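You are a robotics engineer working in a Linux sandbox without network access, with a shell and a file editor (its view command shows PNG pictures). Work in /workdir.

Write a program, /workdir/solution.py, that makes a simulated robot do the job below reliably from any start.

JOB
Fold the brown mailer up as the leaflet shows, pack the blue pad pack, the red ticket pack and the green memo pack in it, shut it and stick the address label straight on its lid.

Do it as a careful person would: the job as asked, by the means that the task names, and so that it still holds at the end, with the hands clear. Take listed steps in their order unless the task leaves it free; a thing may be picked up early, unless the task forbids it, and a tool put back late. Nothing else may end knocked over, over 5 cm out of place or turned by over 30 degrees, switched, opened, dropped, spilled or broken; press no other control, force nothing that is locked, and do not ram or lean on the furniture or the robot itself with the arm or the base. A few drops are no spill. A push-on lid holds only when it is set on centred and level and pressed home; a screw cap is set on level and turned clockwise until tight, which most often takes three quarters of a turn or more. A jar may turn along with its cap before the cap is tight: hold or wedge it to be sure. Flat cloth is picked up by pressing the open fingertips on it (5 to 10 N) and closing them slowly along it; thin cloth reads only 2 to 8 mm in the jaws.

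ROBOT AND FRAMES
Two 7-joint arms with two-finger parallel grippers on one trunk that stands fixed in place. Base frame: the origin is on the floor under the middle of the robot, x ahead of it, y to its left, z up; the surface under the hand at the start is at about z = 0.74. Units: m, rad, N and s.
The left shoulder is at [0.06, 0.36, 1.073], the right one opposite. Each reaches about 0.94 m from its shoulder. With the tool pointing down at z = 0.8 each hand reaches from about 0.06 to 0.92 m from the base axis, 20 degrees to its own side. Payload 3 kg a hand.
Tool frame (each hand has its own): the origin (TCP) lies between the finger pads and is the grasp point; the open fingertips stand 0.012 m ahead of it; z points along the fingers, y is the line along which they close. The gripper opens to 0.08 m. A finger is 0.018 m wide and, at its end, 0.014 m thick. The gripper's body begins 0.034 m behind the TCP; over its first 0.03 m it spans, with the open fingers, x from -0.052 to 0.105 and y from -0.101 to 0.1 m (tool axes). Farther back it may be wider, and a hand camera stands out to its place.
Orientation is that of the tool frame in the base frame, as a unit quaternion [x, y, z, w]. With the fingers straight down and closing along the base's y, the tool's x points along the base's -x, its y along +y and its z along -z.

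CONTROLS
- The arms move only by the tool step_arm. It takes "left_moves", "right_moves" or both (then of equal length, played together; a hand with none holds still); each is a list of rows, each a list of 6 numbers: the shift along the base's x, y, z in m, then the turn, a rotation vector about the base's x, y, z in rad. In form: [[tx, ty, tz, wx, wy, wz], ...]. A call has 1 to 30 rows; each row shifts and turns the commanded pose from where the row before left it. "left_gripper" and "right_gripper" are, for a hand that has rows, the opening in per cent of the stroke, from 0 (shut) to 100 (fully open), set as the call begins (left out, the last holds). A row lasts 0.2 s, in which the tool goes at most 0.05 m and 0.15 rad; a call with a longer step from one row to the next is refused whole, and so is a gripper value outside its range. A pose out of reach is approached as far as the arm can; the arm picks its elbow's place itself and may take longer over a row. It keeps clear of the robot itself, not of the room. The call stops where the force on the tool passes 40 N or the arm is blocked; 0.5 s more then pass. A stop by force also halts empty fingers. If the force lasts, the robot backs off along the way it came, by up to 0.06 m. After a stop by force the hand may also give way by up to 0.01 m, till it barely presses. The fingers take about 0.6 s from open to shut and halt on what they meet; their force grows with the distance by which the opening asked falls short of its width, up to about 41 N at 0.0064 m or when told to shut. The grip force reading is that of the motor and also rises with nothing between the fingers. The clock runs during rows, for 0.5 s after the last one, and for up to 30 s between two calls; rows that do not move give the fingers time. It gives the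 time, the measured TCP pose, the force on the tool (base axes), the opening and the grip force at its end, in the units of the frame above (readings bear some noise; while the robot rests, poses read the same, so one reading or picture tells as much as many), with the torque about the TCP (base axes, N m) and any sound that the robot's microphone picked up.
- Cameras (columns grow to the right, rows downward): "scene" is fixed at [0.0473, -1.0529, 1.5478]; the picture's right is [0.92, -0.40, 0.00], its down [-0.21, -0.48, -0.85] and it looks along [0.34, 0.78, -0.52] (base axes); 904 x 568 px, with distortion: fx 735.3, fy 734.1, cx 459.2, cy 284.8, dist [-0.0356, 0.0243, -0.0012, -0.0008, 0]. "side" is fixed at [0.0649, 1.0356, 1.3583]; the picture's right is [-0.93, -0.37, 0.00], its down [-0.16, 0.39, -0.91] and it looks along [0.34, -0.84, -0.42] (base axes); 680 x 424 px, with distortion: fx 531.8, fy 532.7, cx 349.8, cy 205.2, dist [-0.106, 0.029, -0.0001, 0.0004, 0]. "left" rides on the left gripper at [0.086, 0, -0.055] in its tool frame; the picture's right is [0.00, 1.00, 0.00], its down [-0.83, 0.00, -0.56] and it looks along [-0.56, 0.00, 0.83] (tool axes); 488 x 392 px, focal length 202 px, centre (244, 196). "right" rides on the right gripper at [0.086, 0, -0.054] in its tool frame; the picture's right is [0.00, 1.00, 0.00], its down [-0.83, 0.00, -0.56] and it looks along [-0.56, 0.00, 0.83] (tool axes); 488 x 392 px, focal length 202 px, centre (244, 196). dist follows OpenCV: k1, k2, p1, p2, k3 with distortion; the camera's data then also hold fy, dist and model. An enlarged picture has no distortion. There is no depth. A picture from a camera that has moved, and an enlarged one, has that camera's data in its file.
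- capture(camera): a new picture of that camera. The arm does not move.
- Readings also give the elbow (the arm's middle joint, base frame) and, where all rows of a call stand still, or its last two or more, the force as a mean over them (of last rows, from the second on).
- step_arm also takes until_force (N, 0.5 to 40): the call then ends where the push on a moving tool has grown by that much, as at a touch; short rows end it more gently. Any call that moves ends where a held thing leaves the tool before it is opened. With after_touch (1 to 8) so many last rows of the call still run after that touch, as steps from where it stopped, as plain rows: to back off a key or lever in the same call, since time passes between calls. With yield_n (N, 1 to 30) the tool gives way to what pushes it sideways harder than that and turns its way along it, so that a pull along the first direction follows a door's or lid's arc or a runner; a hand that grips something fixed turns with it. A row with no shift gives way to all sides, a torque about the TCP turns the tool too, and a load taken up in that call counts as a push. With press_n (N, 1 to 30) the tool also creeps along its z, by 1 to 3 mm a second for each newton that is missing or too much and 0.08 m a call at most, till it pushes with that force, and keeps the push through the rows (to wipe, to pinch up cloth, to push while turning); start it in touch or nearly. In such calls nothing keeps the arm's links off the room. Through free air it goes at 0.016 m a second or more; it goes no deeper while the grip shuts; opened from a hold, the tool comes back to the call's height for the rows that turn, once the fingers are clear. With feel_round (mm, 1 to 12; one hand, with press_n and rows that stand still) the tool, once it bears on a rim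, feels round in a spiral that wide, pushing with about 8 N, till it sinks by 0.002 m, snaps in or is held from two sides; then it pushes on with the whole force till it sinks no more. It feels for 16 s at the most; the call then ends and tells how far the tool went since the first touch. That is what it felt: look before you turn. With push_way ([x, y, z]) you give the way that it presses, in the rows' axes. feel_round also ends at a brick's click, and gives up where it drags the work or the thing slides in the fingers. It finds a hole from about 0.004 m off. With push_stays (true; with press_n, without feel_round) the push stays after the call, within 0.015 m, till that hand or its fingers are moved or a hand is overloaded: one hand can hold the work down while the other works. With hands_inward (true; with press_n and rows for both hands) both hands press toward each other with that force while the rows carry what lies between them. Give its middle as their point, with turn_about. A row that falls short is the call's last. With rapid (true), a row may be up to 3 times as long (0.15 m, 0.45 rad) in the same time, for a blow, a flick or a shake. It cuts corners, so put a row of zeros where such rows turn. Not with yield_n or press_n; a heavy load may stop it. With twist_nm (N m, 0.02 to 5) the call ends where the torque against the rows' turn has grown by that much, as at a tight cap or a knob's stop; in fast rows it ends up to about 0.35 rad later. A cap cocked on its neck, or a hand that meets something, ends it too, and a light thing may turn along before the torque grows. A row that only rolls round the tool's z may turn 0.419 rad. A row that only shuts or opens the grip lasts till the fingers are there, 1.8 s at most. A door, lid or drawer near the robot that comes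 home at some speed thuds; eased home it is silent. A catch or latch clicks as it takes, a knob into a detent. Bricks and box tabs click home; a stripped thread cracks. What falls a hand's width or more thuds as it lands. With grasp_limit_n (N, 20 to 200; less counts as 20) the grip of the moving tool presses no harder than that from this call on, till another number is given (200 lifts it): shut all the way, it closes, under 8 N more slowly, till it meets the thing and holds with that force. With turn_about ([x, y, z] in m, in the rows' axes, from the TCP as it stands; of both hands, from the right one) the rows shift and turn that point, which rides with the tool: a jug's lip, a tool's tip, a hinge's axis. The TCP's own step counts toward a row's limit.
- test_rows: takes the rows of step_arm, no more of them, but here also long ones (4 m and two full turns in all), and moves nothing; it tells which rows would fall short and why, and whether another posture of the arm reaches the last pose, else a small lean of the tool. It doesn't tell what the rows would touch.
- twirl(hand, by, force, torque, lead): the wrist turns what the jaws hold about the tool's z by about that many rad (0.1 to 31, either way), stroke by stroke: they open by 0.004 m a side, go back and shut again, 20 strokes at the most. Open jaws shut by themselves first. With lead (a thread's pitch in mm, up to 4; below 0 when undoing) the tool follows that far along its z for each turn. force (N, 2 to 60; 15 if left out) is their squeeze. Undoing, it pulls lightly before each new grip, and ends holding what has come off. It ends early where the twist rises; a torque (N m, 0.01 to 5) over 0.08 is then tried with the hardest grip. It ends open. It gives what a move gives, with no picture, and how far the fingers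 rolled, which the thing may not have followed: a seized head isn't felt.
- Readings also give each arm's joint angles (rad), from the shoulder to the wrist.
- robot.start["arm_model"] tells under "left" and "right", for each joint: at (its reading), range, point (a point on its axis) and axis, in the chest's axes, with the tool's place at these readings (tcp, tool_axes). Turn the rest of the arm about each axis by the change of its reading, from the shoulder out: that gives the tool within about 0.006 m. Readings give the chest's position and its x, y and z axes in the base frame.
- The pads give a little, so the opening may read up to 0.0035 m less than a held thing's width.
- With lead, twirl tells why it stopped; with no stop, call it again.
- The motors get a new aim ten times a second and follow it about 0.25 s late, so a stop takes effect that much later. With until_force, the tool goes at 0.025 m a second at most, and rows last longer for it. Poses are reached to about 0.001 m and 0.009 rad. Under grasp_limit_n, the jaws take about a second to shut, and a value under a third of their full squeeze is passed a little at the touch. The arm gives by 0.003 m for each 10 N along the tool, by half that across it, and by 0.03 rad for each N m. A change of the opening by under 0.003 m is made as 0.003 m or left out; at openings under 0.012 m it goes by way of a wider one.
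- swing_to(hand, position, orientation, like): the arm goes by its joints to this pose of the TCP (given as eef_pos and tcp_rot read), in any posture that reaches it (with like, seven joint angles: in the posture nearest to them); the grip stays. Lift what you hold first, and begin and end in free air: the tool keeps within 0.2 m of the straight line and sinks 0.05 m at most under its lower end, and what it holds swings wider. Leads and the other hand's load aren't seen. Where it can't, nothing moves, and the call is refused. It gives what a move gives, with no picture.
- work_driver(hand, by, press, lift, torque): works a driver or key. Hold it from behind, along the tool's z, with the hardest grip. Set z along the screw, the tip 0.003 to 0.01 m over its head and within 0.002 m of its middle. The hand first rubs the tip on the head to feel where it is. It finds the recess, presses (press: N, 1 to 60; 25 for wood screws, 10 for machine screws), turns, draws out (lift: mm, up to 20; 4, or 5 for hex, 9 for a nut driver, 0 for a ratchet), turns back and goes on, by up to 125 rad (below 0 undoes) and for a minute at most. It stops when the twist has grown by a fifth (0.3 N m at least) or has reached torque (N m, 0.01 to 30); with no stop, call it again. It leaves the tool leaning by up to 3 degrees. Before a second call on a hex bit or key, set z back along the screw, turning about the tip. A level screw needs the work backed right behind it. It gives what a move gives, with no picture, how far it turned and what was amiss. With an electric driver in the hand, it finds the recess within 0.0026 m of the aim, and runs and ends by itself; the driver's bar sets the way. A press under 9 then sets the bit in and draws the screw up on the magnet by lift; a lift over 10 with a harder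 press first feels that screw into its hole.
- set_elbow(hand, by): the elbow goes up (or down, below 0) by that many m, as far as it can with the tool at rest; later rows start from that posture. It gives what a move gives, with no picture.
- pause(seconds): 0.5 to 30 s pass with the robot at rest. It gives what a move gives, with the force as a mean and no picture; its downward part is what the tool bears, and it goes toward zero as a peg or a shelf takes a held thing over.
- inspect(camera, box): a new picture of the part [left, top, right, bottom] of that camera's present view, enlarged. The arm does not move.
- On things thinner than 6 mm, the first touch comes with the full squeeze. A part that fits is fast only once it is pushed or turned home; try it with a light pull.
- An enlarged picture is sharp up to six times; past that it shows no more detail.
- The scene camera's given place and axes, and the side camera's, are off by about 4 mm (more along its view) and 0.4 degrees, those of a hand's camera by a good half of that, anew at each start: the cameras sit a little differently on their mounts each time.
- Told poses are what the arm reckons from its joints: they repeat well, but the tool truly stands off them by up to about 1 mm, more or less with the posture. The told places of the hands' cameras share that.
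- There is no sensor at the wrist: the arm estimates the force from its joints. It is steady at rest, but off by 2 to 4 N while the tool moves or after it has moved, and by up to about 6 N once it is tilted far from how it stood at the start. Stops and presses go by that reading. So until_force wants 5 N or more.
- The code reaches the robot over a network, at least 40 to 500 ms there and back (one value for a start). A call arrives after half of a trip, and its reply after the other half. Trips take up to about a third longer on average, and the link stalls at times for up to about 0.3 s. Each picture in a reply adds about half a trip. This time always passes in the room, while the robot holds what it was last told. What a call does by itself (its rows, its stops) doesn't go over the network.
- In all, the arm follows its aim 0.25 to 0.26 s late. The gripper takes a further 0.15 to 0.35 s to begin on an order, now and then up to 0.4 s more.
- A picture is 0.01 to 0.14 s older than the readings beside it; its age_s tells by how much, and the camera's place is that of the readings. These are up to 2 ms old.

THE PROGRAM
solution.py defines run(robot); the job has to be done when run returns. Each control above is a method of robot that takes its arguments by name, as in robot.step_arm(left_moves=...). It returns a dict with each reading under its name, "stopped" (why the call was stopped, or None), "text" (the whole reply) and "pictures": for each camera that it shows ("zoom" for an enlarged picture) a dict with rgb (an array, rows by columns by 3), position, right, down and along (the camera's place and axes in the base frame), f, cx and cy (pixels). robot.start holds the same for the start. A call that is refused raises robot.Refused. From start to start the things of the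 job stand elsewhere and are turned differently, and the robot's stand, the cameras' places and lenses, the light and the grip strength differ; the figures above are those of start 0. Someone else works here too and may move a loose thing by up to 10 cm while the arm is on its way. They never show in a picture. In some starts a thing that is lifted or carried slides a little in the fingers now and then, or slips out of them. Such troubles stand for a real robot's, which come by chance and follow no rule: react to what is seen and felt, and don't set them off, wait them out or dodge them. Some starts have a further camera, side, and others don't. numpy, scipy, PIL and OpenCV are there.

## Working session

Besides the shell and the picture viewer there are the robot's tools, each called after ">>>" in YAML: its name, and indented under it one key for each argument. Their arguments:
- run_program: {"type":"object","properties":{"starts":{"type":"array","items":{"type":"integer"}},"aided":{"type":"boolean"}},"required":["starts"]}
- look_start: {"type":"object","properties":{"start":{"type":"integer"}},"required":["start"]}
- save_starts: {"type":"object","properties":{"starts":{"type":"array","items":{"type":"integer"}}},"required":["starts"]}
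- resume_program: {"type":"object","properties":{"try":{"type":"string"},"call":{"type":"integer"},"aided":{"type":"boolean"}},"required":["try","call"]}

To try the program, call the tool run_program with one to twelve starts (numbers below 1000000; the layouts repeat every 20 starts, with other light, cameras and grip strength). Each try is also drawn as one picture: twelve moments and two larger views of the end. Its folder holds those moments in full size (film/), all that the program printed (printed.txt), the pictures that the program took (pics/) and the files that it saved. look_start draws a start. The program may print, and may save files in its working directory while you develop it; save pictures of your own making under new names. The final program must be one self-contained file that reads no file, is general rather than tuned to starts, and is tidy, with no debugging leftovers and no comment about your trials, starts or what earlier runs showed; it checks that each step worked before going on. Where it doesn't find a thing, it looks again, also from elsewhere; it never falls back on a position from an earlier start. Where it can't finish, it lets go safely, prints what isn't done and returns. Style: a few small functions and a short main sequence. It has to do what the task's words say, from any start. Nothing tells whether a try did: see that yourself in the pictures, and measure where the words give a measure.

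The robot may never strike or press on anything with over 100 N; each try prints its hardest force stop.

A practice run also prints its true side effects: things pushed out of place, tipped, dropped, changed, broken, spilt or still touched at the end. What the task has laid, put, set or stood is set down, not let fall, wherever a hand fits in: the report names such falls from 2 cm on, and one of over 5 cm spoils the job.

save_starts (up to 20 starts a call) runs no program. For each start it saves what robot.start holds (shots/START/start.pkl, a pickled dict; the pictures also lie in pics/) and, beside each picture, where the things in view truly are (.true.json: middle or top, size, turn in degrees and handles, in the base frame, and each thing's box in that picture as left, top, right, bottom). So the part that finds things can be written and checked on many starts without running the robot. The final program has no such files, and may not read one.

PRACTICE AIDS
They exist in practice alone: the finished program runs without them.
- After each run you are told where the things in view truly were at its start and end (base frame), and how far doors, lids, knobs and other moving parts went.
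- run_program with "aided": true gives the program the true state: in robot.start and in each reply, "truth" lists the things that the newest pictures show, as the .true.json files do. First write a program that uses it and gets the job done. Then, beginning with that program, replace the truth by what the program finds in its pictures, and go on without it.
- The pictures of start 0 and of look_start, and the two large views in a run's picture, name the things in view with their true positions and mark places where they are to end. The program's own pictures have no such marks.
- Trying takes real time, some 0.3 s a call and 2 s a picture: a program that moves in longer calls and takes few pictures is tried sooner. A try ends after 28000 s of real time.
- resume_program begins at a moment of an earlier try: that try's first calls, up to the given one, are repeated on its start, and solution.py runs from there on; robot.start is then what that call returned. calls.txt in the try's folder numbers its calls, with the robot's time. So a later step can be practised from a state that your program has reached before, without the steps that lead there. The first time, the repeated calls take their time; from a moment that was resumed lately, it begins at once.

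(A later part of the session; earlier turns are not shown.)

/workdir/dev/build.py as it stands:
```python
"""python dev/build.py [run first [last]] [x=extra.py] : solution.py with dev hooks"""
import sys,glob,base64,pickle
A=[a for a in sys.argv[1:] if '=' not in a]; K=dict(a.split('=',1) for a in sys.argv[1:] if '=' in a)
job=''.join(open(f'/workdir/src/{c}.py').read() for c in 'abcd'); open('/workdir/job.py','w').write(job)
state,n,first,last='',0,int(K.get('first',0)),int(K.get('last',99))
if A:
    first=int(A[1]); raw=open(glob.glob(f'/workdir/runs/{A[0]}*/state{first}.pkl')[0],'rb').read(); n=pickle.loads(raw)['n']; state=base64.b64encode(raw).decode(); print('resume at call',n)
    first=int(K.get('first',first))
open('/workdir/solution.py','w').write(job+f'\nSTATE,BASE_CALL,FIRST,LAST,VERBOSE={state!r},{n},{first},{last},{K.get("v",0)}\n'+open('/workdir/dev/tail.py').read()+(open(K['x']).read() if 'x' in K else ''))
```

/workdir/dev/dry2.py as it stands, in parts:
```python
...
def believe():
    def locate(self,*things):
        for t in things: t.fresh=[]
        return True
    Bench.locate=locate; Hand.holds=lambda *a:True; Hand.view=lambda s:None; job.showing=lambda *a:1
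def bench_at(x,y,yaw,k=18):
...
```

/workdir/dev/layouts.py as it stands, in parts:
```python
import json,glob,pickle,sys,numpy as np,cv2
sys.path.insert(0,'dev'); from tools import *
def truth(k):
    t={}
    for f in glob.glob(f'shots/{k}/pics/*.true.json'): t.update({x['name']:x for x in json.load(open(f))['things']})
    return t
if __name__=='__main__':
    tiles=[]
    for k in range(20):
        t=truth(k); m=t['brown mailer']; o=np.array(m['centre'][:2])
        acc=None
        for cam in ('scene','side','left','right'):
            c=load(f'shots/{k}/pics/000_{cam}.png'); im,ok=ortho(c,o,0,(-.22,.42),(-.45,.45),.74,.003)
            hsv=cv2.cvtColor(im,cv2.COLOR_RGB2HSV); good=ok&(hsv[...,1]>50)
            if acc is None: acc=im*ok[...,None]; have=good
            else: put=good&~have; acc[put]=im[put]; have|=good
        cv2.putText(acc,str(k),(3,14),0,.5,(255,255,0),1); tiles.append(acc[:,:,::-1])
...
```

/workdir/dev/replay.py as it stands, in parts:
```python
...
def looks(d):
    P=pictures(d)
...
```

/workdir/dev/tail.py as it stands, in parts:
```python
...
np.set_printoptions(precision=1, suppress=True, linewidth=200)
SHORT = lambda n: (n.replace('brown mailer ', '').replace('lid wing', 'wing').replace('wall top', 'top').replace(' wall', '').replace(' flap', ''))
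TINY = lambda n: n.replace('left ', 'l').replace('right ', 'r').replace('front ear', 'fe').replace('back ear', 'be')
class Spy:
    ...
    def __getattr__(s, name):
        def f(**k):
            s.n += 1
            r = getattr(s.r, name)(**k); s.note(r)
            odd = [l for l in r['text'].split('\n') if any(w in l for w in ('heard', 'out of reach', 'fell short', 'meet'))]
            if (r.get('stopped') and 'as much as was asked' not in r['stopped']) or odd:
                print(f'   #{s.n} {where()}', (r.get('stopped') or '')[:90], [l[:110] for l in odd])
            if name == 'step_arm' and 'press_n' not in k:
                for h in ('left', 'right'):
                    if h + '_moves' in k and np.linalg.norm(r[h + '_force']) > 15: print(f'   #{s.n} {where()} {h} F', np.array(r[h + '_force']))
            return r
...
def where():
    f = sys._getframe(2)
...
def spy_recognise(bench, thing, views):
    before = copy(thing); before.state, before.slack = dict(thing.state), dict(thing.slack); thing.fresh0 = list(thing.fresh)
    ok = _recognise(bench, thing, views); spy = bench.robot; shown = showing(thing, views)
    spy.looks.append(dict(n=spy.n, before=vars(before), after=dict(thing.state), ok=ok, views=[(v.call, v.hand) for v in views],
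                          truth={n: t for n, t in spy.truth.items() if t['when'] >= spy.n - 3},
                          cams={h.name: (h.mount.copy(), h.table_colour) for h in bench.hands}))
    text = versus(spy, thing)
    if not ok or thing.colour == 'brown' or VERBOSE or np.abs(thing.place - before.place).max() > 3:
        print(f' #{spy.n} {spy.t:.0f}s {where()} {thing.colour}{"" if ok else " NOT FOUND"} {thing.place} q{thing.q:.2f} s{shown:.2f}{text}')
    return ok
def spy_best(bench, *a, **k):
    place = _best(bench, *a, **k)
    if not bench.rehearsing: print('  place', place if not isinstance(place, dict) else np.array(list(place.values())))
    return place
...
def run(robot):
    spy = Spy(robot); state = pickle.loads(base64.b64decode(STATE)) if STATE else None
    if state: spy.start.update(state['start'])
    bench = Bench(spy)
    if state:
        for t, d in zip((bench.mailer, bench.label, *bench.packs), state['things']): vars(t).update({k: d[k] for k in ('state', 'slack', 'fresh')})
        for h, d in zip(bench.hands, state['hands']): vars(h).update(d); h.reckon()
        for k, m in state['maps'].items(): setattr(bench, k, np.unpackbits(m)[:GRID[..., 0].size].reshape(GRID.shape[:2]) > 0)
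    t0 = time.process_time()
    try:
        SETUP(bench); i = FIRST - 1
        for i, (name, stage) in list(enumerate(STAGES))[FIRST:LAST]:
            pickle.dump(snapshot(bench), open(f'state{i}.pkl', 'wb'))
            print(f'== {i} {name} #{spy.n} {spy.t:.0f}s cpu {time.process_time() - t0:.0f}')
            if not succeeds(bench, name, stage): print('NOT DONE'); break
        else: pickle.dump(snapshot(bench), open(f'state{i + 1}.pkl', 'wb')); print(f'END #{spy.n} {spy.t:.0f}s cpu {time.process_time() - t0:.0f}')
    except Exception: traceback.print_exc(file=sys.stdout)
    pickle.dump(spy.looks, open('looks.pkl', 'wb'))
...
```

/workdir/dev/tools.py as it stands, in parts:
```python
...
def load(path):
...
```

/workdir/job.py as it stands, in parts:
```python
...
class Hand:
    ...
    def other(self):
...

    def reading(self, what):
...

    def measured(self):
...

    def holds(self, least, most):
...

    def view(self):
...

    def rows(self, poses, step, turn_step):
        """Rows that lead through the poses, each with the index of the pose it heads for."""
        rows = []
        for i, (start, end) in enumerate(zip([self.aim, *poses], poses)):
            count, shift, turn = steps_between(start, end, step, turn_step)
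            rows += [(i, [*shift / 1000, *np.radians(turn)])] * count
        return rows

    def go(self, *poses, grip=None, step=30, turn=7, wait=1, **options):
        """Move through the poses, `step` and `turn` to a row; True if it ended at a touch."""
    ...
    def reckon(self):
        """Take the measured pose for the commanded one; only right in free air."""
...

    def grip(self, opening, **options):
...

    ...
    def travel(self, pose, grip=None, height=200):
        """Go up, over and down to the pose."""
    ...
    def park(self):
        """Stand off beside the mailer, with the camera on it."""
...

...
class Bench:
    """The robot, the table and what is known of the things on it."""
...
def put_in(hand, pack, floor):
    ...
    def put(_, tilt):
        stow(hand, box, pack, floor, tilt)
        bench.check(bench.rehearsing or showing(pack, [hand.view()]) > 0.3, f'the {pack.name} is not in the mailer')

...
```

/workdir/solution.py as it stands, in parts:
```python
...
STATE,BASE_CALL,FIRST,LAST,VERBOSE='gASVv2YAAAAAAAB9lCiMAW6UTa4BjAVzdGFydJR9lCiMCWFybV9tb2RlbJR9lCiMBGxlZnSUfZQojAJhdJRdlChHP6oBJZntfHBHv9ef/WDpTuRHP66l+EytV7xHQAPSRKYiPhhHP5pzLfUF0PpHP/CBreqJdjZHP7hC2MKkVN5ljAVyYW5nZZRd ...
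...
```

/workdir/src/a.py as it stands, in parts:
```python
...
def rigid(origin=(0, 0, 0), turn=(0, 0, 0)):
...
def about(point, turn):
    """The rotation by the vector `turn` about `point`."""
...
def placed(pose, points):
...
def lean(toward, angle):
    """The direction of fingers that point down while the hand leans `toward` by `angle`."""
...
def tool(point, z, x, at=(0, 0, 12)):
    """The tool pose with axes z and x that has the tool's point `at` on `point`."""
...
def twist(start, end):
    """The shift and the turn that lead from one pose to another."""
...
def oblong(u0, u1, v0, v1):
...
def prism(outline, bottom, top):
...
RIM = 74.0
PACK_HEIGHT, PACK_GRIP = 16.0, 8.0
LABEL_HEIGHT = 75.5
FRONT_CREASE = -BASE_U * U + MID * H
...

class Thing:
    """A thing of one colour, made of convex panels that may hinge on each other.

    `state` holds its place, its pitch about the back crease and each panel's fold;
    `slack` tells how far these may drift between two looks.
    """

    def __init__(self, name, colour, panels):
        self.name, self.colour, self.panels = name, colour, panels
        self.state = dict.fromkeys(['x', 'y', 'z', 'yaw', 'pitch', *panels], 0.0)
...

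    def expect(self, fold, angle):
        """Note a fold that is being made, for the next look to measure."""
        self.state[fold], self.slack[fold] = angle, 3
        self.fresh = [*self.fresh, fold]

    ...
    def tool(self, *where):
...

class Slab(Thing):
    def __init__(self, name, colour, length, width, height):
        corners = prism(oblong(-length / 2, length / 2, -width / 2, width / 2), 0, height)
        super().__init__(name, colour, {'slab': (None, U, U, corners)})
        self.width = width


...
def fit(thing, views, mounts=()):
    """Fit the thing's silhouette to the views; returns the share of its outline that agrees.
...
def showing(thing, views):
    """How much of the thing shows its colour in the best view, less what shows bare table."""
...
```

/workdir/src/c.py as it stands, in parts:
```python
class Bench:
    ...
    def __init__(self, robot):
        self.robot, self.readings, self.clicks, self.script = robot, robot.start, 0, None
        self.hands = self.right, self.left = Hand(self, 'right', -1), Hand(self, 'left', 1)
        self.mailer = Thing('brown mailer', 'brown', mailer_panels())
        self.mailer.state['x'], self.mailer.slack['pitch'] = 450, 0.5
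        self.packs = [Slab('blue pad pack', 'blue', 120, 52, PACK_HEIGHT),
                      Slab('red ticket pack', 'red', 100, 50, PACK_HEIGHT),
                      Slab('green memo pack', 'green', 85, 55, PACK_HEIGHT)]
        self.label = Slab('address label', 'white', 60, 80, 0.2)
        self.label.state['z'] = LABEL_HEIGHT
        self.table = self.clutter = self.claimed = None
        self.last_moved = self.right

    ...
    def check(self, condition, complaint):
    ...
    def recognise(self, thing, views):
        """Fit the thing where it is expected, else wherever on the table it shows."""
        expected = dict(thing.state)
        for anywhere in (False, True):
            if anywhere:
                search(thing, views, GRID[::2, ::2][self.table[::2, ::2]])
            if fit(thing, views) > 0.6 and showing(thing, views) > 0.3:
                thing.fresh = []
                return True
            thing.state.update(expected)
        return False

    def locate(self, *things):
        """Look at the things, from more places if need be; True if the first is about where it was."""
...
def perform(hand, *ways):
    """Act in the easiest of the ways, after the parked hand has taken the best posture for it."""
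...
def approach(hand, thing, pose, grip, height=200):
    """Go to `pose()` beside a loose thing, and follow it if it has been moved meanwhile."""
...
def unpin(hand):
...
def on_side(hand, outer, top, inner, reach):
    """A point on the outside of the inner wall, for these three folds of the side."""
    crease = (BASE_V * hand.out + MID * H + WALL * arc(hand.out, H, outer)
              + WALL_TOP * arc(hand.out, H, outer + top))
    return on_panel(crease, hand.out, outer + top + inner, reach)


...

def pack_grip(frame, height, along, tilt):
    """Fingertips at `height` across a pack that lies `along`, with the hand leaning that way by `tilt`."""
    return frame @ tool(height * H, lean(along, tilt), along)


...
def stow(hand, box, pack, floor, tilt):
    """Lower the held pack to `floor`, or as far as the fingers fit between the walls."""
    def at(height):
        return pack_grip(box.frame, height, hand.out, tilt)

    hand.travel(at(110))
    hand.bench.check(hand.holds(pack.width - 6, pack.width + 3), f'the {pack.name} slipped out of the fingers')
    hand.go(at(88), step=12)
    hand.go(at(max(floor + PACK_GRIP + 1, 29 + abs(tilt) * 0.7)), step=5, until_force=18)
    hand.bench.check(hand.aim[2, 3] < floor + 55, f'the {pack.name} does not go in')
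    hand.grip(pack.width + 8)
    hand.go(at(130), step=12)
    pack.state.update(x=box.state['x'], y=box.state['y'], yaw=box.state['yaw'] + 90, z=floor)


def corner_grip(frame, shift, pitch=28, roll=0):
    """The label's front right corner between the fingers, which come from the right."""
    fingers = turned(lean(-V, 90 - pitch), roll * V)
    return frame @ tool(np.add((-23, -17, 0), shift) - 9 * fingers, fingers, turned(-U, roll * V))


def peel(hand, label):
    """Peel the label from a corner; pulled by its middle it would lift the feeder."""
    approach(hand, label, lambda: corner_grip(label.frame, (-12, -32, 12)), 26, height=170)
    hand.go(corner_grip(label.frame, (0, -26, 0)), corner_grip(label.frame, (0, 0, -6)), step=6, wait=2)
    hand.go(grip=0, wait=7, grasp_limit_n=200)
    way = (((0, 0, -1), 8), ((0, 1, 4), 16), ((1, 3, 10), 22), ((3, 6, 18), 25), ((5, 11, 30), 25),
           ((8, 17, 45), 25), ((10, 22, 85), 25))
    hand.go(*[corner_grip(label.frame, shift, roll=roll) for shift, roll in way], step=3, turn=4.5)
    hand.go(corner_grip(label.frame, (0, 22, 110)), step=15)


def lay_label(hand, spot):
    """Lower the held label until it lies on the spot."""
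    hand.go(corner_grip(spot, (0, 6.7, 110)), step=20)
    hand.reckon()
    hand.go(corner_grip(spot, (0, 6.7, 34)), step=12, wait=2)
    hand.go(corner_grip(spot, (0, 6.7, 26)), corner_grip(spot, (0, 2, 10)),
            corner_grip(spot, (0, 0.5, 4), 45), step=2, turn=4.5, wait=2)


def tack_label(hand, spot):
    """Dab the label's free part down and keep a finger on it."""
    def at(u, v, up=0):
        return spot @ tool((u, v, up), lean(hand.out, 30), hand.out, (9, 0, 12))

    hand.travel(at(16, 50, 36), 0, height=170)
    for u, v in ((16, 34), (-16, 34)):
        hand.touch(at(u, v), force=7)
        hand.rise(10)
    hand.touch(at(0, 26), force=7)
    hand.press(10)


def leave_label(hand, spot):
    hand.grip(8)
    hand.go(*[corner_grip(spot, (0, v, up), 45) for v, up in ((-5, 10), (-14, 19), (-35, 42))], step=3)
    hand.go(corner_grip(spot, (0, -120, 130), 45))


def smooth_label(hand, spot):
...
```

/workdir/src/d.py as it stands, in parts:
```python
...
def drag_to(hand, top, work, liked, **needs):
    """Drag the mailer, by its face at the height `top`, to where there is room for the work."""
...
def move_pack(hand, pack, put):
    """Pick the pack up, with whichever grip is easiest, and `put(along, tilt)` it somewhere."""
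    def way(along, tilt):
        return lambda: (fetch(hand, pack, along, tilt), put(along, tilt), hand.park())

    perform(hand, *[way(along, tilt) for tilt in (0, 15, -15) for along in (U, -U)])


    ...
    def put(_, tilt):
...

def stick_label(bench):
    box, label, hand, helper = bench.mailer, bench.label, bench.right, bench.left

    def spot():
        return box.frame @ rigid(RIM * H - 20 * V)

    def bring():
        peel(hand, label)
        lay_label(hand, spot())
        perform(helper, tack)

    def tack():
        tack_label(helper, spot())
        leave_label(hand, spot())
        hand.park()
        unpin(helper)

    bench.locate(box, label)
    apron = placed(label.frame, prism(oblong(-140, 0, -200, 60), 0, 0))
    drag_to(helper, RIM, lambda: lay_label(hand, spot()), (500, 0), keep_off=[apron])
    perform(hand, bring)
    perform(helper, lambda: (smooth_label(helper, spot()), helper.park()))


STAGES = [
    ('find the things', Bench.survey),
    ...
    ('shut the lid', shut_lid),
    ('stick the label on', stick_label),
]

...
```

View /workdir/pics/a.png

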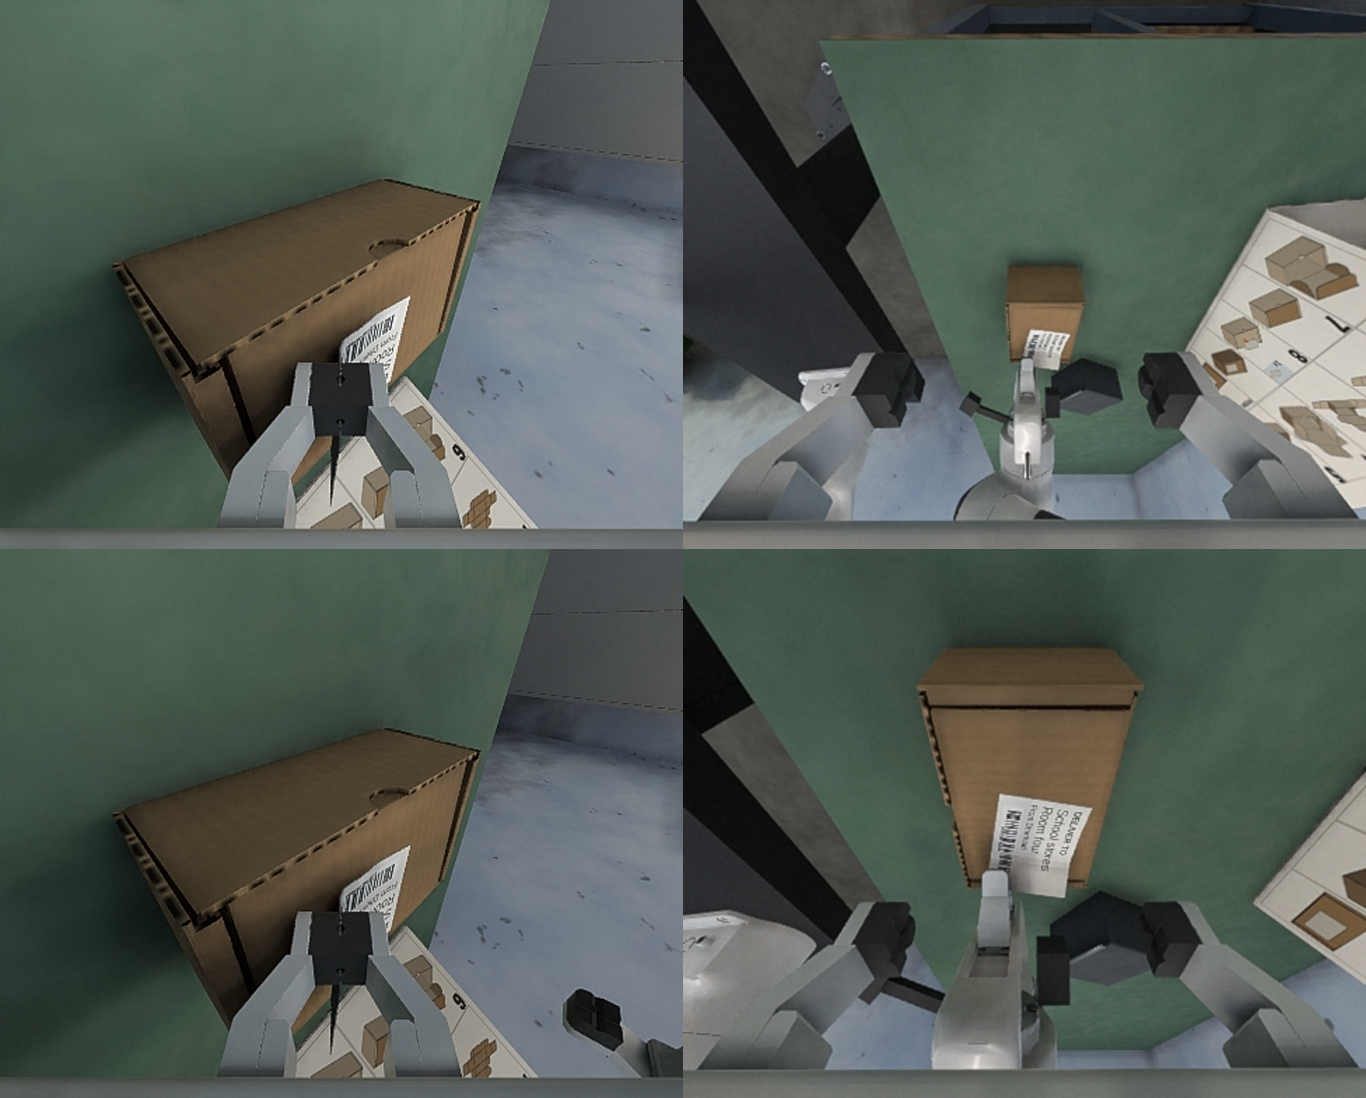

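```bash
cd /workdir; python - <<'EOF'
import sys; sys.path.insert(0,'dev'); from sub import sub
sub('a','''class Slab(Thing):
    def __init__(self, name, colour, length, width, height):
        corners = prism(oblong(-length / 2, length / 2, -width / 2, width / 2), 0, height)
        super().__init__(name, colour, {'slab': (None, U, U, corners)})
        self.width = width
''','''class Pack(Thing):
    def __init__(self, name, colour, length, width):
        corners = prism(oblong(-length / 2, length / 2, -width / 2, width / 2), 0, PACK_HEIGHT)
        super().__init__(name, colour, {'pack': (None, U, U, corners)})
        self.length, self.width = length, width
''')
sub('a','''class Thing:
''','''LABEL_PANELS = {'free end': (None, U, U, prism(oblong(-30, 30, -8, 40), 0, 0.2)),
                'held end': ('free end', -8 * V, -U, prism(oblong(-30, 30, -40, -8), 0, 0.2))}


class Thing:
''')
sub('a',"PACK_HEIGHT, PACK_GRIP = 16.0, 8.0\n","PACK_HEIGHT, PACK_GRIP, PACK_END = 16.0, 8.0, 25.0\nLOWEST_TIP = 38.0\n")
sub('c','''        self.packs = [Slab('blue pad pack', 'blue', 120, 52, PACK_HEIGHT),
                      Slab('red ticket pack', 'red', 100, 50, PACK_HEIGHT),
                      Slab('green memo pack', 'green', 85, 55, PACK_HEIGHT)]
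        self.label = Slab('address label', 'white', 60, 80, 0.2)
''','''        self.packs = [Pack('blue pad pack', 'blue', 120, 52), Pack('red ticket pack', 'red', 100, 50),
                      Pack('green memo pack', 'green', 85, 55)]
        self.label = Thing('address label', 'white', LABEL_PANELS)
''')
sub('c',"if fit(thing, views) > 0.6 and","if fit(thing, views) > 0.55 and")
s=open('src/c.py').read()
a=s.index("def pack_grip("); b=s.index("def corner_grip(")
s=s[:a]+'''def pack_grip(frame, pack, up, along, tilt):
    """Fingers across the pack near its end `along`, with the hand leaning that way by `tilt`."""
    return frame @ tool((pack.length / 2 - PACK_END) * along + (PACK_GRIP + up) * H, lean(along, tilt), along)


def check_held(hand, pack):
    hand.bench.check(hand.holds(pack.width - 6, pack.width + 3), f'the {pack.name} is not in the fingers')


def fetch(hand, pack, along, tilt):
    def at(up):
        return pack_grip(pack.frame, pack, up, along, tilt)

    approach(hand, pack, lambda: at(37), pack.width + 14, height=230)
    hand.go(at(0), step=8)
    hand.go(grip=0, wait=7, grasp_limit_n=20)
    hand.go(at(30), step=10)
    check_held(hand, pack)


def set_down(hand, pack, along, tilt, place):
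    pack.state.update(place)
    hand.travel(pack_grip(pack.frame, pack, 30, along, tilt), height=0)
    check_held(hand, pack)
    hand.go(pack_grip(pack.frame, pack, 1, along, tilt), step=5, until_force=12)
    hand.grip(pack.width + 14)
    hand.rise(50)


def stow(hand, box, pack, floor, tilt):
    """Lower the held pack to `floor`; where the fingers don't fit so far down, slant it to let its far end rest."""
    rise = (LOWEST_TIP - PACK_GRIP - floor) / (pack.length - PACK_END)
    slant = about(-pack.length / 2 * hand.out, np.clip(np.degrees(np.arcsin(rise)), 0, tilt + 16) * hand.sign * U)

    def at(height, aside=0):
        return pack_grip(box.frame @ rigid(aside * hand.out + height * H) @ slant, pack, 0, hand.out, tilt)

    hand.travel(at(30, 215), height=0)
    hand.go(at(90, 175), at(90), step=20)
    check_held(hand, pack)
    hand.go(at(floor + 1), step=5, until_force=18)
    hand.bench.check(hand.aim[2, 3] < at(floor + 25)[2, 3], f'the {pack.name} does not go in')
    hand.grip(pack.width + 8)
    hand.go(at(110), step=12)
    pack.state.update(x=box.state['x'], y=box.state['y'], yaw=box.state['yaw'] + 90, z=floor)


'''+s[b:]
a=s.index("def lay_label("); b=s.index("def tack_label(")
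s=s[:a]+'''def lay_label(hand, frame):
    """Lower the held label until its free end lies on the lid."""
    hand.go(corner_grip(frame, (0, 6.7, 34)), step=12, wait=2)
    hand.go(corner_grip(frame, (0, 6.7, 26)), corner_grip(frame, (0, 2, 10)),
            corner_grip(frame, (0, 0.5, 4), 45), step=2, turn=4.5, wait=2)


def straighten_label(hand, label, spot):
    """See how the held label lies, and lay it anew until it lies straight; returns the frame of the grip."""
    bench, frame = hand.bench, spot
    hand.other.travel(spot @ tool(85 * V + 110 * H, -H, V), 80)
    for _ in range(0 if bench.rehearsing else 4):
        label.put(spot)
        label.expect('held end', 40)
        if not bench.recognise(label, [hand.other.view()]):
            break
        shift, turn = twist(label.frame, spot)
        if np.linalg.norm(shift) < 4 and abs(turn[2]) < 1.2:
            break
        hand.go(corner_grip(frame, (0, 2, 10)), corner_grip(frame, (0, 6.7, 34)), step=4, turn=4.5)
        frame = spot @ np.linalg.inv(label.frame) @ frame
        lay_label(hand, frame)
    return frame


'''+s[b:]
s=s.replace('''def leave_label(hand, spot):
    hand.grip(8)
    hand.go(*[corner_grip(spot, (0, v, up), 45) for v, up in ((-5, 10), (-14, 19), (-35, 42))], step=3)
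    hand.go(corner_grip(spot, (0, -120, 130), 45))
''','''def leave_label(hand, frame):
    hand.grip(8)
    hand.go(*[corner_grip(frame, (0, v, up), 45) for v, up in ((-5, 10), (-14, 19), (-35, 42))], step=3)
    hand.go(corner_grip(frame, (0, -120, 130), 45))
''')
s=s.replace('''    hand.go(corner_grip(label.frame, (0, 22, 110)), step=15)
''','''    hand.go(corner_grip(label.frame, (0, 22, 110)), step=15)
    hand.reckon()
''')
open('src/c.py','w').write(s)
sub('a','''    def expect(self, fold, angle):''','''    def put(self, frame):
        """Take the thing to lie flat in this frame."""
        self.state.update(zip('xyz', frame[:3, 3]), yaw=np.degrees(np.arctan2(frame[1, 0], frame[0, 0])))

    def expect(self, fold, angle):''')
sub('c',"    pack.state.update(x=box.state['x'], y=box.state['y'], yaw=box.state['yaw'] + 90, z=floor)\n","    pack.put(box.frame @ rigid(floor * H, 90 * H))\n")
sub('d',"for tilt in (0, 15, -15) for","for tilt in (15, 0, -15) for")
s=open('src/d.py').read()
a=s.index("def stick_label("); b=s.index("STAGES = [")
s=s[:a]+'''def label_spot(box):
    return box.frame @ rigid(RIM * H - 20 * V)


def bring_label(bench):
    """Peel the label off, lay it straight on the lid and tack it there."""
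    box, label, hand, helper = bench.mailer, bench.label, bench.right, bench.left

    def lay():
        hand.go(corner_grip(label_spot(box), (0, 6.7, 110)), step=20)
        bench.locate(box)
        lay_label(hand, label_spot(box))

    def tack():
        frame = straighten_label(hand, label, label_spot(box))
        tack_label(helper, label_spot(box))
        label.put(label_spot(box))
        leave_label(hand, frame)
        hand.park()
        unpin(helper)

    def bring():
        peel(hand, label)
        bench.check(bench.rehearsing or showing(label, [helper.view()]) < 0.5, 'the label stays on its feeder')
        lay()
        perform(helper, tack)

    bench.locate(box, label)
    apron = placed(label.frame, prism(oblong(-140, 0, -200, 60), 0, 0))
    drag_to(helper, RIM, lay, (500, 0), keep_off=[apron])
    perform(hand, bring)


def press_label(bench):
    box, label, hand = bench.mailer, bench.label, bench.left
    label.expect('held end', 10)
    bench.locate(box, label)
    perform(hand, lambda: (smooth_label(hand, label.frame), hand.park()))
    label.expect('held end', 0)
    bench.locate(box, label)
    shift, turn = twist(label.frame, label_spot(box))
    bench.check(np.abs(shift).max() < 12 and abs(turn[2]) < 5, 'the label is not straight on the lid')
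    bench.check(abs(label.state['held end']) < 8, 'the label does not lie flat')


'''+s[b:]
s=s.replace("    ('stick the label on', stick_label),\n","    ('lay the label on the lid', bring_label),\n    ('press the label down', press_label),\n")
open('src/d.py','w').write(s)
# dev hooks: details to a file, only the gist to the reply
t=open('dev/tail.py').read()
t=t.replace("SHORT = lambda","""import builtins
LOG = open('log.txt', 'w')
def log(*a):
    builtins.print(*a, file=LOG, flush=True)
    if VERBOSE: builtins.print(*a)
def print(*a):
    builtins.print(*a, file=LOG, flush=True); builtins.print(' '.join(map(str, a))[:170])
SHORT = lambda""",1)
t=t.replace("print(f'   #{s.n} {where()}', (r.get","(log if 'click' in str(odd) else print)(f'   #{s.n} {where()}', (r.get")
t=t.replace("> 15: print(","> 15: log(").replace("        print(f' #{spy.n} {spy.t:.0f}s {where()}","        (log if ok else print)(f' #{spy.n} {spy.t:.0f}s {where()}")
t=t.replace("if not ok or thing.colour == 'brown' or VERBOSE or np.abs(thing.place - before.place).max() > 3:","if True:")
t=t.replace("bench.rehearsing: print('  place'","bench.rehearsing: log('  place'").replace("            print(f'== {i}","            log(f'== {i}")
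t=t.replace("vars(t).update({k: d[k] for k in ('state', 'slack', 'fresh')})","t.state.update(d['state']); t.slack, t.fresh = d['slack'], d['fresh']")
t=t.replace("    return o\n","    if thing.colour == 'white': o += f\" bend{thing.state['held end']:.0f}\"\n    return o\n")
open('dev/tail.py','w').write(t)
EOF
python dev/build.py 067 8; export OMP_NUM_THREADS=1 OPENBLAS_NUM_THREADS=1; cd dev; python dryall.py "[18,8]"
```

```text
resume at call 328multiprocessing.pool.RemoteTraceback: 
"""
Traceback (most recent call last):
  File "/workdir/dev/dryall.py", line 28, in one
    was=[p.place for p in b.packs]; r.reset(); stage(b); o=''
                                               ~~~~~^^^
  File "<string>", line 1578, in bring_label
  File "<string>", line 865, in perform
  File "<string>", line 1571, in bring
  File "<string>", line 727, in check
job.Trouble: the label stays on its feeder
"""

The above exception was the direct cause of the following exception:

Traceback (most recent call last):
  File "/workdir/dev/dryall.py", line 45, in <module>
    for o in P.imap(one,eval(sys.argv[1])): print(o,flush=True)
             ~~~~~~^^^^^^^^^^^^^^^^^^^^^^^
job.Trouble: the label stays on its feeder
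```

```bash
cd /workdir; python - <<'EOF'
import sys; sys.path.insert(0,'dev'); from sub import sub
sub('b','''    def rows(self, poses''','''    def sees(self, thing):
        return self.bench.rehearsing or showing(thing, [self.view()]) > 0.4

    def rows(self, poses''')
sub('d',"bench.check(bench.rehearsing or showing(label, [helper.view()]) < 0.5, ","bench.check(not helper.sees(label), ")
sub('d',"bench.check(bench.rehearsing or showing(pack, [hand.view()]) > 0.3, ","bench.check(hand.sees(pack), ")
sub('d','''    bench.locate(box, label)
    apron''','''    if label.state['z'] < LABEL_HEIGHT:
        return
    bench.locate(box, label)
    apron''')
sub('/workdir/dev/dry2.py',"job.showing=lambda *a:1","job.showing=lambda t,*a:t.colour!='white'; Bench.recognise=lambda s,t,v:True")
sub('/workdir/dev/dry2.py',"        for t in things: t.fresh=[]","        for t in things: t.fresh=[]\n        self.label.state['held end']=0")
EOF
python dev/build.py 067 8; export OMP_NUM_THREADS=1 OPENBLAS_NUM_THREADS=1; cd dev; python dryall.py "[18,8]"
```

```text
resume at call 328
== 18 t=1117 maro(395,-28,-5) b>720,280 r>570,295 g>450,295 bawa(426,4,0) lesi(498,-20,-8) risi(486,88,-15) riwi(522,-8,15) MAST221
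== 8 t=1186 maro(367,-53,-16) b>735,310 r>585,325 g>345,295 bawa(426,124,-8) MAST214 lesi(522,4,0) risi(486,100,-15)
```

>>> resume_program:
  try: "067_start18"
  call: 328
  aided: true

```text
start 18: the program ran to its end; ended at 1320 s after 256 calls; force stops 0; side effects: none; picture: runs/070_start18/film.png
truly, at the start (base frame, m): brown mailer middle [0.395, -0.028, 0.741], turned -95.0 degrees; blue pad pack middle [0.601, 0.227, 0.748], turned -161.0 degrees; brown mailer inside top [0.399, -0.029, 0.743], turned -95.0 degrees; red ticket pack middle [0.578, 0.139, 0.748], turned 178.0 degrees; green memo pack middle [0.365, 0.236, 0.748], turned -151.0 degrees; address label middle [0.562, -0.269, 0.816], turned -122.0 degrees; label feeder middle [0.606, -0.298, 0.777], turned -122.0 degrees; brown mailer right lid wing middle [0.558, -0.14, 0.741], turned to 0.0 degrees (shut 90.0, open 0.0); brown mailer right back ear middle [0.472, -0.138, 0.741], turned to 0.0 degrees (shut 90.0, open 0.0); brown mailer tuck flap middle [0.648, -0.049, 0.741], turned to -0.0 degrees (shut 90.0, open 0.0); brown mailer lid middle [0.567, -0.043, 0.741], turned to -0.0 degrees (shut 90.0, open 0.0); brown mailer left inner wall middle [0.411, 0.167, 0.741], turned to -0.0 degrees (shut 90.0, open 0.0); brown mailer back wall middle [0.482, -0.036, 0.741], turned to -0.0 degrees (shut 90.0, open 0.0); brown mailer left wall top middle [0.408, 0.129, 0.741], turned to -0.0 degrees (shut 90.0, open 0.0); brown mailer right wall top middle [0.382, -0.186, 0.741], turned to -0.0 degrees (shut 90.0, open 0.0); brown mailer right outer wall middle [0.385, -0.147, 0.741], turned to -0.0 degrees (shut 90.0, open 0.0)
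truly, at the end (base frame, m): brown mailer middle [0.495, -0.036, 0.741], turned -95.0 degrees; blue pad pack middle [0.495, -0.04, 0.751], turned -93.0 degrees; brown mailer inside top [0.499, -0.036, 0.743], turned -95.0 degrees; red ticket pack middle [0.495, -0.039, 0.767], turned -93.0 degrees; green memo pack middle [0.495, -0.039, 0.783], turned -94.0 degrees; address label middle [0.5, -0.043, 0.812], turned -89.0 degrees; label feeder middle [0.606, -0.298, 0.777], turned -122.0 degrees; brown mailer right wall top middle [0.488, -0.116, 0.813], turned to 88.9 degrees (shut 90.0, open 0.0); brown mailer left wall top middle [0.501, 0.044, 0.813], turned to 86.2 degrees (shut 90.0, open 0.0); brown mailer right outer wall middle [0.488, -0.119, 0.777], turned to 89.6 degrees (shut 90.0, open 0.0); brown mailer right lid wing middle [0.492, -0.105, 0.784], turned to 95.8 degrees (shut 90.0, open 0.0); brown mailer right inner wall middle [0.489, -0.112, 0.778], turned to 90.6 degrees (shut 90.0, open 0.0); brown mailer right front ear middle [0.459, -0.114, 0.776], turned to 89.7 degrees (shut 90.0, open 0.0); brown mailer right back ear middle [0.516, -0.118, 0.775], turned to 90.0 degrees (shut 90.0, open 0.0); brown mailer left outer wall middle [0.501, 0.047, 0.777], turned to 89.6 degrees (shut 90.0, open 0.0); brown mailer left front ear middle [0.472, 0.046, 0.776], turned to 89.5 degrees (shut 90.0, open 0.0)
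truly, parts that move: brown mailer right lid wing turns from 90 (shut) to 0 (open) degrees: 0 at the start, -12.2 to 171.8 on the way, 95.8 at the end; brown mailer right back ear turns from 90 (shut) to 0 (open) degrees: 0 at the start, -22 to 165.4 on the way, 90 at the end; brown mailer tuck flap turns from 90 (shut) to 0 (open) degrees: -0 at the start, -0 to 114.3 on the way, 88.1 at the end; brown mailer lid turns from 90 (shut) to 0 (open) degrees: -0 at the start, -102.5 to 91.5 on the way, 91.5 at the end; brown mailer left inner wall turns from 90 (shut) to 0 (open) degrees: -0 at the start, -0 to 110.7 on the way, 93.2 at the end; brown mailer back wall turns from 90 (shut) to 0 (open) degrees: -0 at the start, -0 to 145.9 on the way, 91 at the end; brown mailer left wall top turns from 90 (shut) to 0 (open) degrees: -0 at the start, -0 to 93.2 on the way, 86.2 at the end; brown mailer right wall top turns from 90 (shut) to 0 (open) degrees: -0 at the start, -0.4 to 99.1 on the way, 88.9 at the end
press the label down: the label is not straight on the lid
press the label down: the label is not straight on the lid
press the label down: the label is not straight on the lid
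NOT DONE
```

```bash
cd /workdir; sed 's/ [lr]\(wing\|top\|inner\)=[0-9]*\/[0-9]*//g' runs/070_start18/log.txt | cut -c1-150 | head -50; sed -n 440,470p runs/070_start18/calls.txt | tr '\n' ';'
```

```text
== 8 put the packs in #328 803s cpu 0
 #330 803s locate_all brown [507.9  41.5  -7.3] q1.00 s0.79 err[-0.1  0.5 -0.3]
 #330 803s locate_all white [ 560.9 -269.9  -32.3] q0.91 s1.00 err[-1.1 -0.9 -0.3] bend0
 #330 803s locate_all blue [720.1 278.5  -0. ] q1.00 s0.67 err[ 0.1  0.5 -0. ]
 #330 803s locate_all red [568.3 295.1  -0.3] q0.97 s0.71 err[ 0.3  0.1 -0.3]
 #330 803s locate_all green [359.1 264.9  67.7] q0.81 s0.46 err[0.1 0.9 0.7]
  place [498. -20.   0.]
 #334 811s hold_front brown [507.7  42.8  -7. ] q1.00 s0.57 err[-0.3  1.8 -0. ]
 #341 823s action brown [496.8 -19.2   0.3] q1.00 s0.64 err[-0.2  0.8  0.3]
 #347 837s pin_rim brown [497.2 -20.2  -0.4] q0.86 s0.93 err[ 0.2 -0.2 -0.4]
 #352 844s put_in brown [497.3 -19.9  -0.6] q0.88 s0.71 err[ 0.3  0.1 -0.6]
 #352 844s put_in blue [720.1 278.7   0.1] q1.00 s0.62 err[0.1 0.7 0.1]
 #356 853s fetch blue [719.9 282.7  -0. ] q0.97 s0.50 err[-0.1  4.7 -0. ]
 #359 856s fetch blue [720.1 282.8   0. ] q0.97 s0.54 err[0.1 4.8 0. ]
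 #371 884s put_in brown [497.5 -20.   -0.7] q0.87 s0.77 err[ 0.5  0.  -0.7]
 #371 884s put_in red [568.3 295.   -0.1] q1.00 s0.75 err[ 0.3 -0.  -0.1]
 #374 891s fetch red [569.8 298.7  -0.3] q0.84 s0.38 err[ 1.8  3.7 -0.3]
 #386 917s put_in brown [497.6 -19.6  -0.5] q0.88 s0.75 err[ 0.6  0.4 -0.5]
 #386 917s put_in green [358.9 264.6  67.2] q0.94 s0.67 err[-0.1  0.6  0.2]
 #390 926s fetch green [358.5 266.8  67.6] q0.93 s0.50 err[-0.5  2.8  0.6]
== 9 shut the lid #402 955s cpu 10
 #404 955s shut_lid brown [497.3 -19.2  -0.3] q0.99 s0.73 err[ 0.3 -0.2 -0.3]
 #407 960s pin_rim brown [497.1 -19.2  -0.4] q0.88 s0.91 err[ 0.1 -0.2 -0.4]
 #412 968s work brown [497.  -19.4  -0.5] q0.91 s0.71 err[ 0.  -0.4 -0.5]
 #419 990s crease brown [497.2 -19.1  -0.3] q0.90 s0.73 err[ 0.2 -0.1 -0.3] lid=31/30
 #428 1012s crease brown [497.2 -18.9  -0.1] q0.94 s0.93 err[ 0.2  0.1 -0.1] lid=91/91
== 10 lay the label on the lid #430 1018s cpu 13
 #432 1018s bring_label brown [496.8 -18.6  -0.2] q1.00 s0.98 err[-0.2  0.4 -0.2]
 #432 1018s bring_label white [ 560.9 -270.1  -32.3] q0.94 s1.00 err[-1.1 -1.1 -0.3] bend0
 #434 1018s locate_all brown [496.7 -18.6  -0.2] q1.00 s0.98 err[-0.3  0.4 -0.2]
 #434 1018s locate_all white [ 560.9 -270.   -32.4] q0.96 s1.00 err[-1.1 -1.  -0.4] bend0
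  place [498.7   1.4  -0.2]
 #438 1029s peel white [ 562.7 -268.5  -31.9] q0.70 s1.00 err[0.7 0.5 0.1] bend0
   #440 peel right F [-1.5  4.2 16. ]
 #447 1050s lay brown [498.1 -18.8  -0.1] q1.00 s0.96 err[ 1.1  0.2 -0.1]
 #452 1062s straighten_label white [500.  -40.6  -8.2] q0.77 s1.00 err[-1.  -1.6 -0.2] tilt12 bend47
 #456 1071s straighten_label white [497.9 -38.7  -1.5] q0.68 s1.00 err[-0.1 -0.7 -0.5] tilt9 bend50
 #460 1081s straighten_label white [497.4 -38.   -0.5] q0.73 s0.96 err[-0.6 -0.  -1.5] tilt4 bend47
== 11 press the label down #476 1120s cpu 15
 #478 1120s press_label brown [493.  -34.4  -4.4] q1.00 s0.79 err[0.  0.6 0.6]
 #478 1120s press_label white [497.7 -41.2   1.7] q1.00 s1.00 err[-0.3  0.8  0.7] tilt3 bend-3
 #512 1185s press_label brown [493.9 -34.9  -4.4] q1.00 s0.77 err[-0.1  0.1  0.6]
 #512 1185s press_label white [498.6 -41.8   1.6] q0.99 s1.00 err[-0.4  0.2  0.6] tilt3 bend-3
press the label down: the label is not straight on the lid
 #514 1185s press_label brown [493.7 -34.8  -4.4] q1.00 s0.79 err[-0.3  0.2  0.6]
 #514 1185s press_label white [498.6 -41.7   1.7] q1.00 s1.00 err[-0.4  0.3  0.7] tilt3 bend-3
 #548 1252s press_label brown [494.  -35.1  -4.5] q1.00 s0.80 err[0.  0.9 0.5]
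 #548 1252s press_label white [498.9 -42.2   1.5] q1.00 s1.00 err[-1.1 -0.2  0.5] tilt2 bend-3
press the label down: the label is not straight on the lid
 #550 1252s press_label brown [494.  -35.1  -4.5] q1.00 s0.80 err[0.  0.9 0.5]
440 1035.7 s step_arm;441 1042.4 s step_arm;442 1044.3 s step_arm;443 1046.0 s step_arm;444 1046.2 s capture;445 1049.5 s step_arm;446 1049.7 s capture;447 1050.0 s capture;448 1052.9 s step_arm;449 1057.7 s step_arm;450 1059.2 s swing_to;451 1061.7 s step_arm;452 1061.9 s capture;453 1065.2 s step_arm;454 1066.8 s step_arm;455 1071.3 s step_arm;456 1071.5 s capture;457 1074.8 s step_arm;458 1076.1 s step_arm;459 1080.8 s step_arm;460 1081.0 s capture;461 1085.3 s step_arm;462 1087.0 s step_arm;463 1089.1 s step_arm;464 1090.4 s step_arm;465 1092.2 s step_arm;466 1094.5 s step_arm;467 1095.8 s step_arm;468 1097.1 s step_arm;469 1099.2 s step_arm;470 1101.8 s step_arm;
```

```bash
cd /workdir; python - <<'EOF'
import pickle
for L in pickle.load(open('runs/070_start18/looks.pkl','rb')):
    if 446<L['n']<480: print(L['n'],[(t['centre'],t['yaw'],t['tilt'],t.get('foot_top_z')) for n,t in L['truth'].items() if n in('brown mailer','address label')])
EOF
cat > dev/e.py <<'EOF'
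def SETUP(bench):
    box, label, helper, hand = bench.mailer, bench.label, bench.left, bench.right
    box.state.update(x=498.1, y=-18.8, yaw=-0.1)
    call = bench.call
    def watched(control, **k):
        r = call(control, **k)
        hand.view(); T = bench.robot.truth
        log(where(), control, [np.array([*np.array(T[n]['centre']) * 1000, T[n]['yaw']]) for n in ('brown mailer', 'address label')], 'L', helper.measured()[:3, 3], helper.reading('force'), 'R', hand.reading('force'))
        return r
    bench.call = watched
    tack_label(helper, label_spot(box))
EOF
python dev/build.py 070 10 v=1 last=0 x=dev/e.py
```

```text
447 [([0.497, -0.019, 0.741], -90.0, 0, [0.74, 0.743]), ([0.497, -0.039, 0.915], -97.0, 33, [0.894, 0.937])]
452 [([0.498, -0.018, 0.741], -90.0, 0, [0.74, 0.743]), ([0.501, -0.039, 0.825], -98.0, 12, [0.812, 0.838])]
456 [([0.492, -0.034, 0.741], -94.0, 0, [0.74, 0.743]), ([0.498, -0.038, 0.825], -91.0, 9, [0.812, 0.837])]
460 [([0.493, -0.034, 0.741], -95.0, 0, [0.74, 0.743]), ([0.498, -0.038, 0.824], -89.0, 4, [0.812, 0.836])]
478 [([0.493, -0.035, 0.741], -95.0, 0, [0.74, 0.743]), ([0.498, -0.042, 0.812], -89.0, 3, [0.811, 0.814])]
478 [([0.493, -0.035, 0.741], -95.0, 0, [0.74, 0.743]), ([0.498, -0.042, 0.812], -89.0, 3, [0.811, 0.814])]
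resume at call 430
```

```bash
cd /workdir; cat > dev/e.py <<'EOF'
def SETUP(bench):
    box, label, helper, hand = bench.mailer, bench.label, bench.left, bench.right
    box.state.update(x=498.1, y=-18.8, yaw=-0.1); frame = spot = label_spot(box)
    def show(tag):
        helper.view(); T = bench.robot.truth
        log(tag, [np.array([*np.array(T[n]['centre']) * 1000, T[n]['yaw'], T[n]['tilt']]) for n in ('brown mailer', 'address label')], T['address label']['foot_top_z'], hand.reading('force'))
    for s in ((0, 2, 10), (0, 4, 18), (0, 6.7, 26), (0, 6.7, 34)):
        hand.go(corner_grip(frame, s), step=4, turn=4.5); show(s)
    label.put(spot); label.state.update(x=500, y=-40.6, yaw=-8.2); frame = spot @ np.linalg.inv(label.frame) @ frame
    for s in ((0, 6.7, 34), (0, 6.7, 26), (0, 2, 10)):
        hand.go(corner_grip(frame, s), step=4, turn=4.5); show(s)
EOF
python dev/build.py 070 10 v=1 last=0 x=dev/e.py
```

```text
resume at call 430
```

>>> resume_program:
  try: "070_start18"
  call: 452
  aided: true

```text
start 18: the program ran to its end; ended at 1076 s after 14 calls; force stops 0; side effects: address label is still touched; picture: runs/071_start18/film.png
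truly, at the start (base frame, m): brown mailer middle [0.395, -0.028, 0.741], turned -95.0 degrees; blue pad pack middle [0.601, 0.227, 0.748], turned -161.0 degrees; brown mailer inside top [0.399, -0.029, 0.743], turned -95.0 degrees; red ticket pack middle [0.578, 0.139, 0.748], turned 178.0 degrees; green memo pack middle [0.365, 0.236, 0.748], turned -151.0 degrees; address label middle [0.562, -0.269, 0.816], turned -122.0 degrees; label feeder middle [0.606, -0.298, 0.777], turned -122.0 degrees; brown mailer right lid wing middle [0.558, -0.14, 0.741], turned to 0.0 degrees (shut 90.0, open 0.0); brown mailer right back ear middle [0.472, -0.138, 0.741], turned to 0.0 degrees (shut 90.0, open 0.0); brown mailer tuck flap middle [0.648, -0.049, 0.741], turned to -0.0 degrees (shut 90.0, open 0.0); brown mailer lid middle [0.567, -0.043, 0.741], turned to -0.0 degrees (shut 90.0, open 0.0); brown mailer left inner wall middle [0.411, 0.167, 0.741], turned to -0.0 degrees (shut 90.0, open 0.0); brown mailer back wall middle [0.482, -0.036, 0.741], turned to -0.0 degrees (shut 90.0, open 0.0); brown mailer left wall top middle [0.408, 0.129, 0.741], turned to -0.0 degrees (shut 90.0, open 0.0); brown mailer right wall top middle [0.382, -0.186, 0.741], turned to -0.0 degrees (shut 90.0, open 0.0); brown mailer right outer wall middle [0.385, -0.147, 0.741], turned to -0.0 degrees (shut 90.0, open 0.0)
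truly, at the end (base frame, m): brown mailer middle [0.494, -0.029, 0.741], turned -91.0 degrees; blue pad pack middle [0.494, -0.032, 0.751], turned -90.0 degrees; red ticket pack middle [0.494, -0.032, 0.767], turned -90.0 degrees; green memo pack middle [0.494, -0.031, 0.783], turned -91.0 degrees; address label middle [0.496, -0.038, 0.825], turned -89.0 degrees; brown mailer right wall top middle [0.492, -0.109, 0.813], turned to 88.9 degrees (shut 90.0, open 0.0); brown mailer lid middle [0.494, -0.029, 0.812], turned to 89.2 degrees (shut 90.0, open 0.0); brown mailer right lid wing middle [0.494, -0.098, 0.786], turned to 95.9 degrees (shut 90.0, open 0.0); brown mailer right inner wall middle [0.492, -0.105, 0.778], turned to 90.5 degrees (shut 90.0, open 0.0); brown mailer right front ear middle [0.463, -0.108, 0.776], turned to 89.8 degrees (shut 90.0, open 0.0); brown mailer right outer wall middle [0.492, -0.112, 0.777], turned to 89.6 degrees (shut 90.0, open 0.0); brown mailer tuck flap middle [0.445, -0.028, 0.78], turned to 90.4 degrees (shut 90.0, open 0.0); brown mailer front wall middle [0.442, -0.028, 0.777], turned to 89.4 degrees (shut 90.0, open 0.0); brown mailer back wall middle [0.545, -0.03, 0.777], turned to 90.8 degrees (shut 90.0, open 0.0); brown mailer left wall top middle [0.495, 0.051, 0.813], turned to 86.2 degrees (shut 90.0, open 0.0); brown mailer left lid wing middle [0.496, 0.038, 0.787], turned to 101.5 degrees (shut 90.0, open 0.0)
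truly, parts that move: brown mailer right lid wing turns from 90 (shut) to 0 (open) degrees: 0 at the start, 0 to 96 on the way, 95.9 at the end; brown mailer right back ear turns from 90 (shut) to 0 (open) degrees: 0 at the start, 0 to 0 on the way, 0 at the end; brown mailer tuck flap turns from 90 (shut) to 0 (open) degrees: -0 at the start, -0 to 111.6 on the way, 90.4 at the end; brown mailer lid turns from 90 (shut) to 0 (open) degrees: -0 at the start, -56.6 to 91 on the way, 89.2 at the end; brown mailer left inner wall turns from 90 (shut) to 0 (open) degrees: -0 at the start, -0 to 93.2 on the way, 93.2 at the end; brown mailer back wall turns from 90 (shut) to 0 (open) degrees: -0 at the start, -0 to 91 on the way, 90.8 at the end; brown mailer left wall top turns from 90 (shut) to 0 (open) degrees: -0 at the start, -0 to 86.6 on the way, 86.2 at the end; brown mailer right wall top turns from 90 (shut) to 0 (open) degrees: -0 at the start, -0 to 89 on the way, 88.9 at the end
(0, 2, 10) [array([496., -19., 741., -90.,   0.]), array([499., -40., 824., -97.,  18.])] [0.812, 0.836] [ 1.8  3.6 -1.7]
(0, 4, 18) [array([496., -20., 741., -90.,   0.]), array([498., -40., 828., -97.,  36.])] [0.812, 0.843] [ 1.2  4.2 -2.3]
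(0, 6.7, 26) [array([495., -26., 741., -90.,   0.]), array([498., -41., 832., -98.,  60.])] [0.813, 0.851] [ 3.   2.9 -3.2]
(0, 6.7, 34) [array([494., -29., 741., -91.,   0.]), array([498., -39., 836., -97.,  34.])] [0.814, 0.859] [ 1.5  3.1 -2.6]
(0, 6.7, 34) [array([494., -29., 741., -91.,   0.]), array([495., -38., 837., -89.,  33.])] [0.816, 0.859] [ 2.1  3.6 -1.2]
(0, 6.7, 26) [array([494., -29., 741., -91.,   0.]), array([495., -36., 833., -89.,  26.])] [0.815, 0.851] [ 2.1  3.8 -1.4]
(0, 2, 10) [array([494., -29., 741., -91.,   0.]), array([496., -38., 825., -89.,  14.])] [0.814, 0.835] [ 1.1  3.  -1.4]
END #444 1075s cpu 0
```

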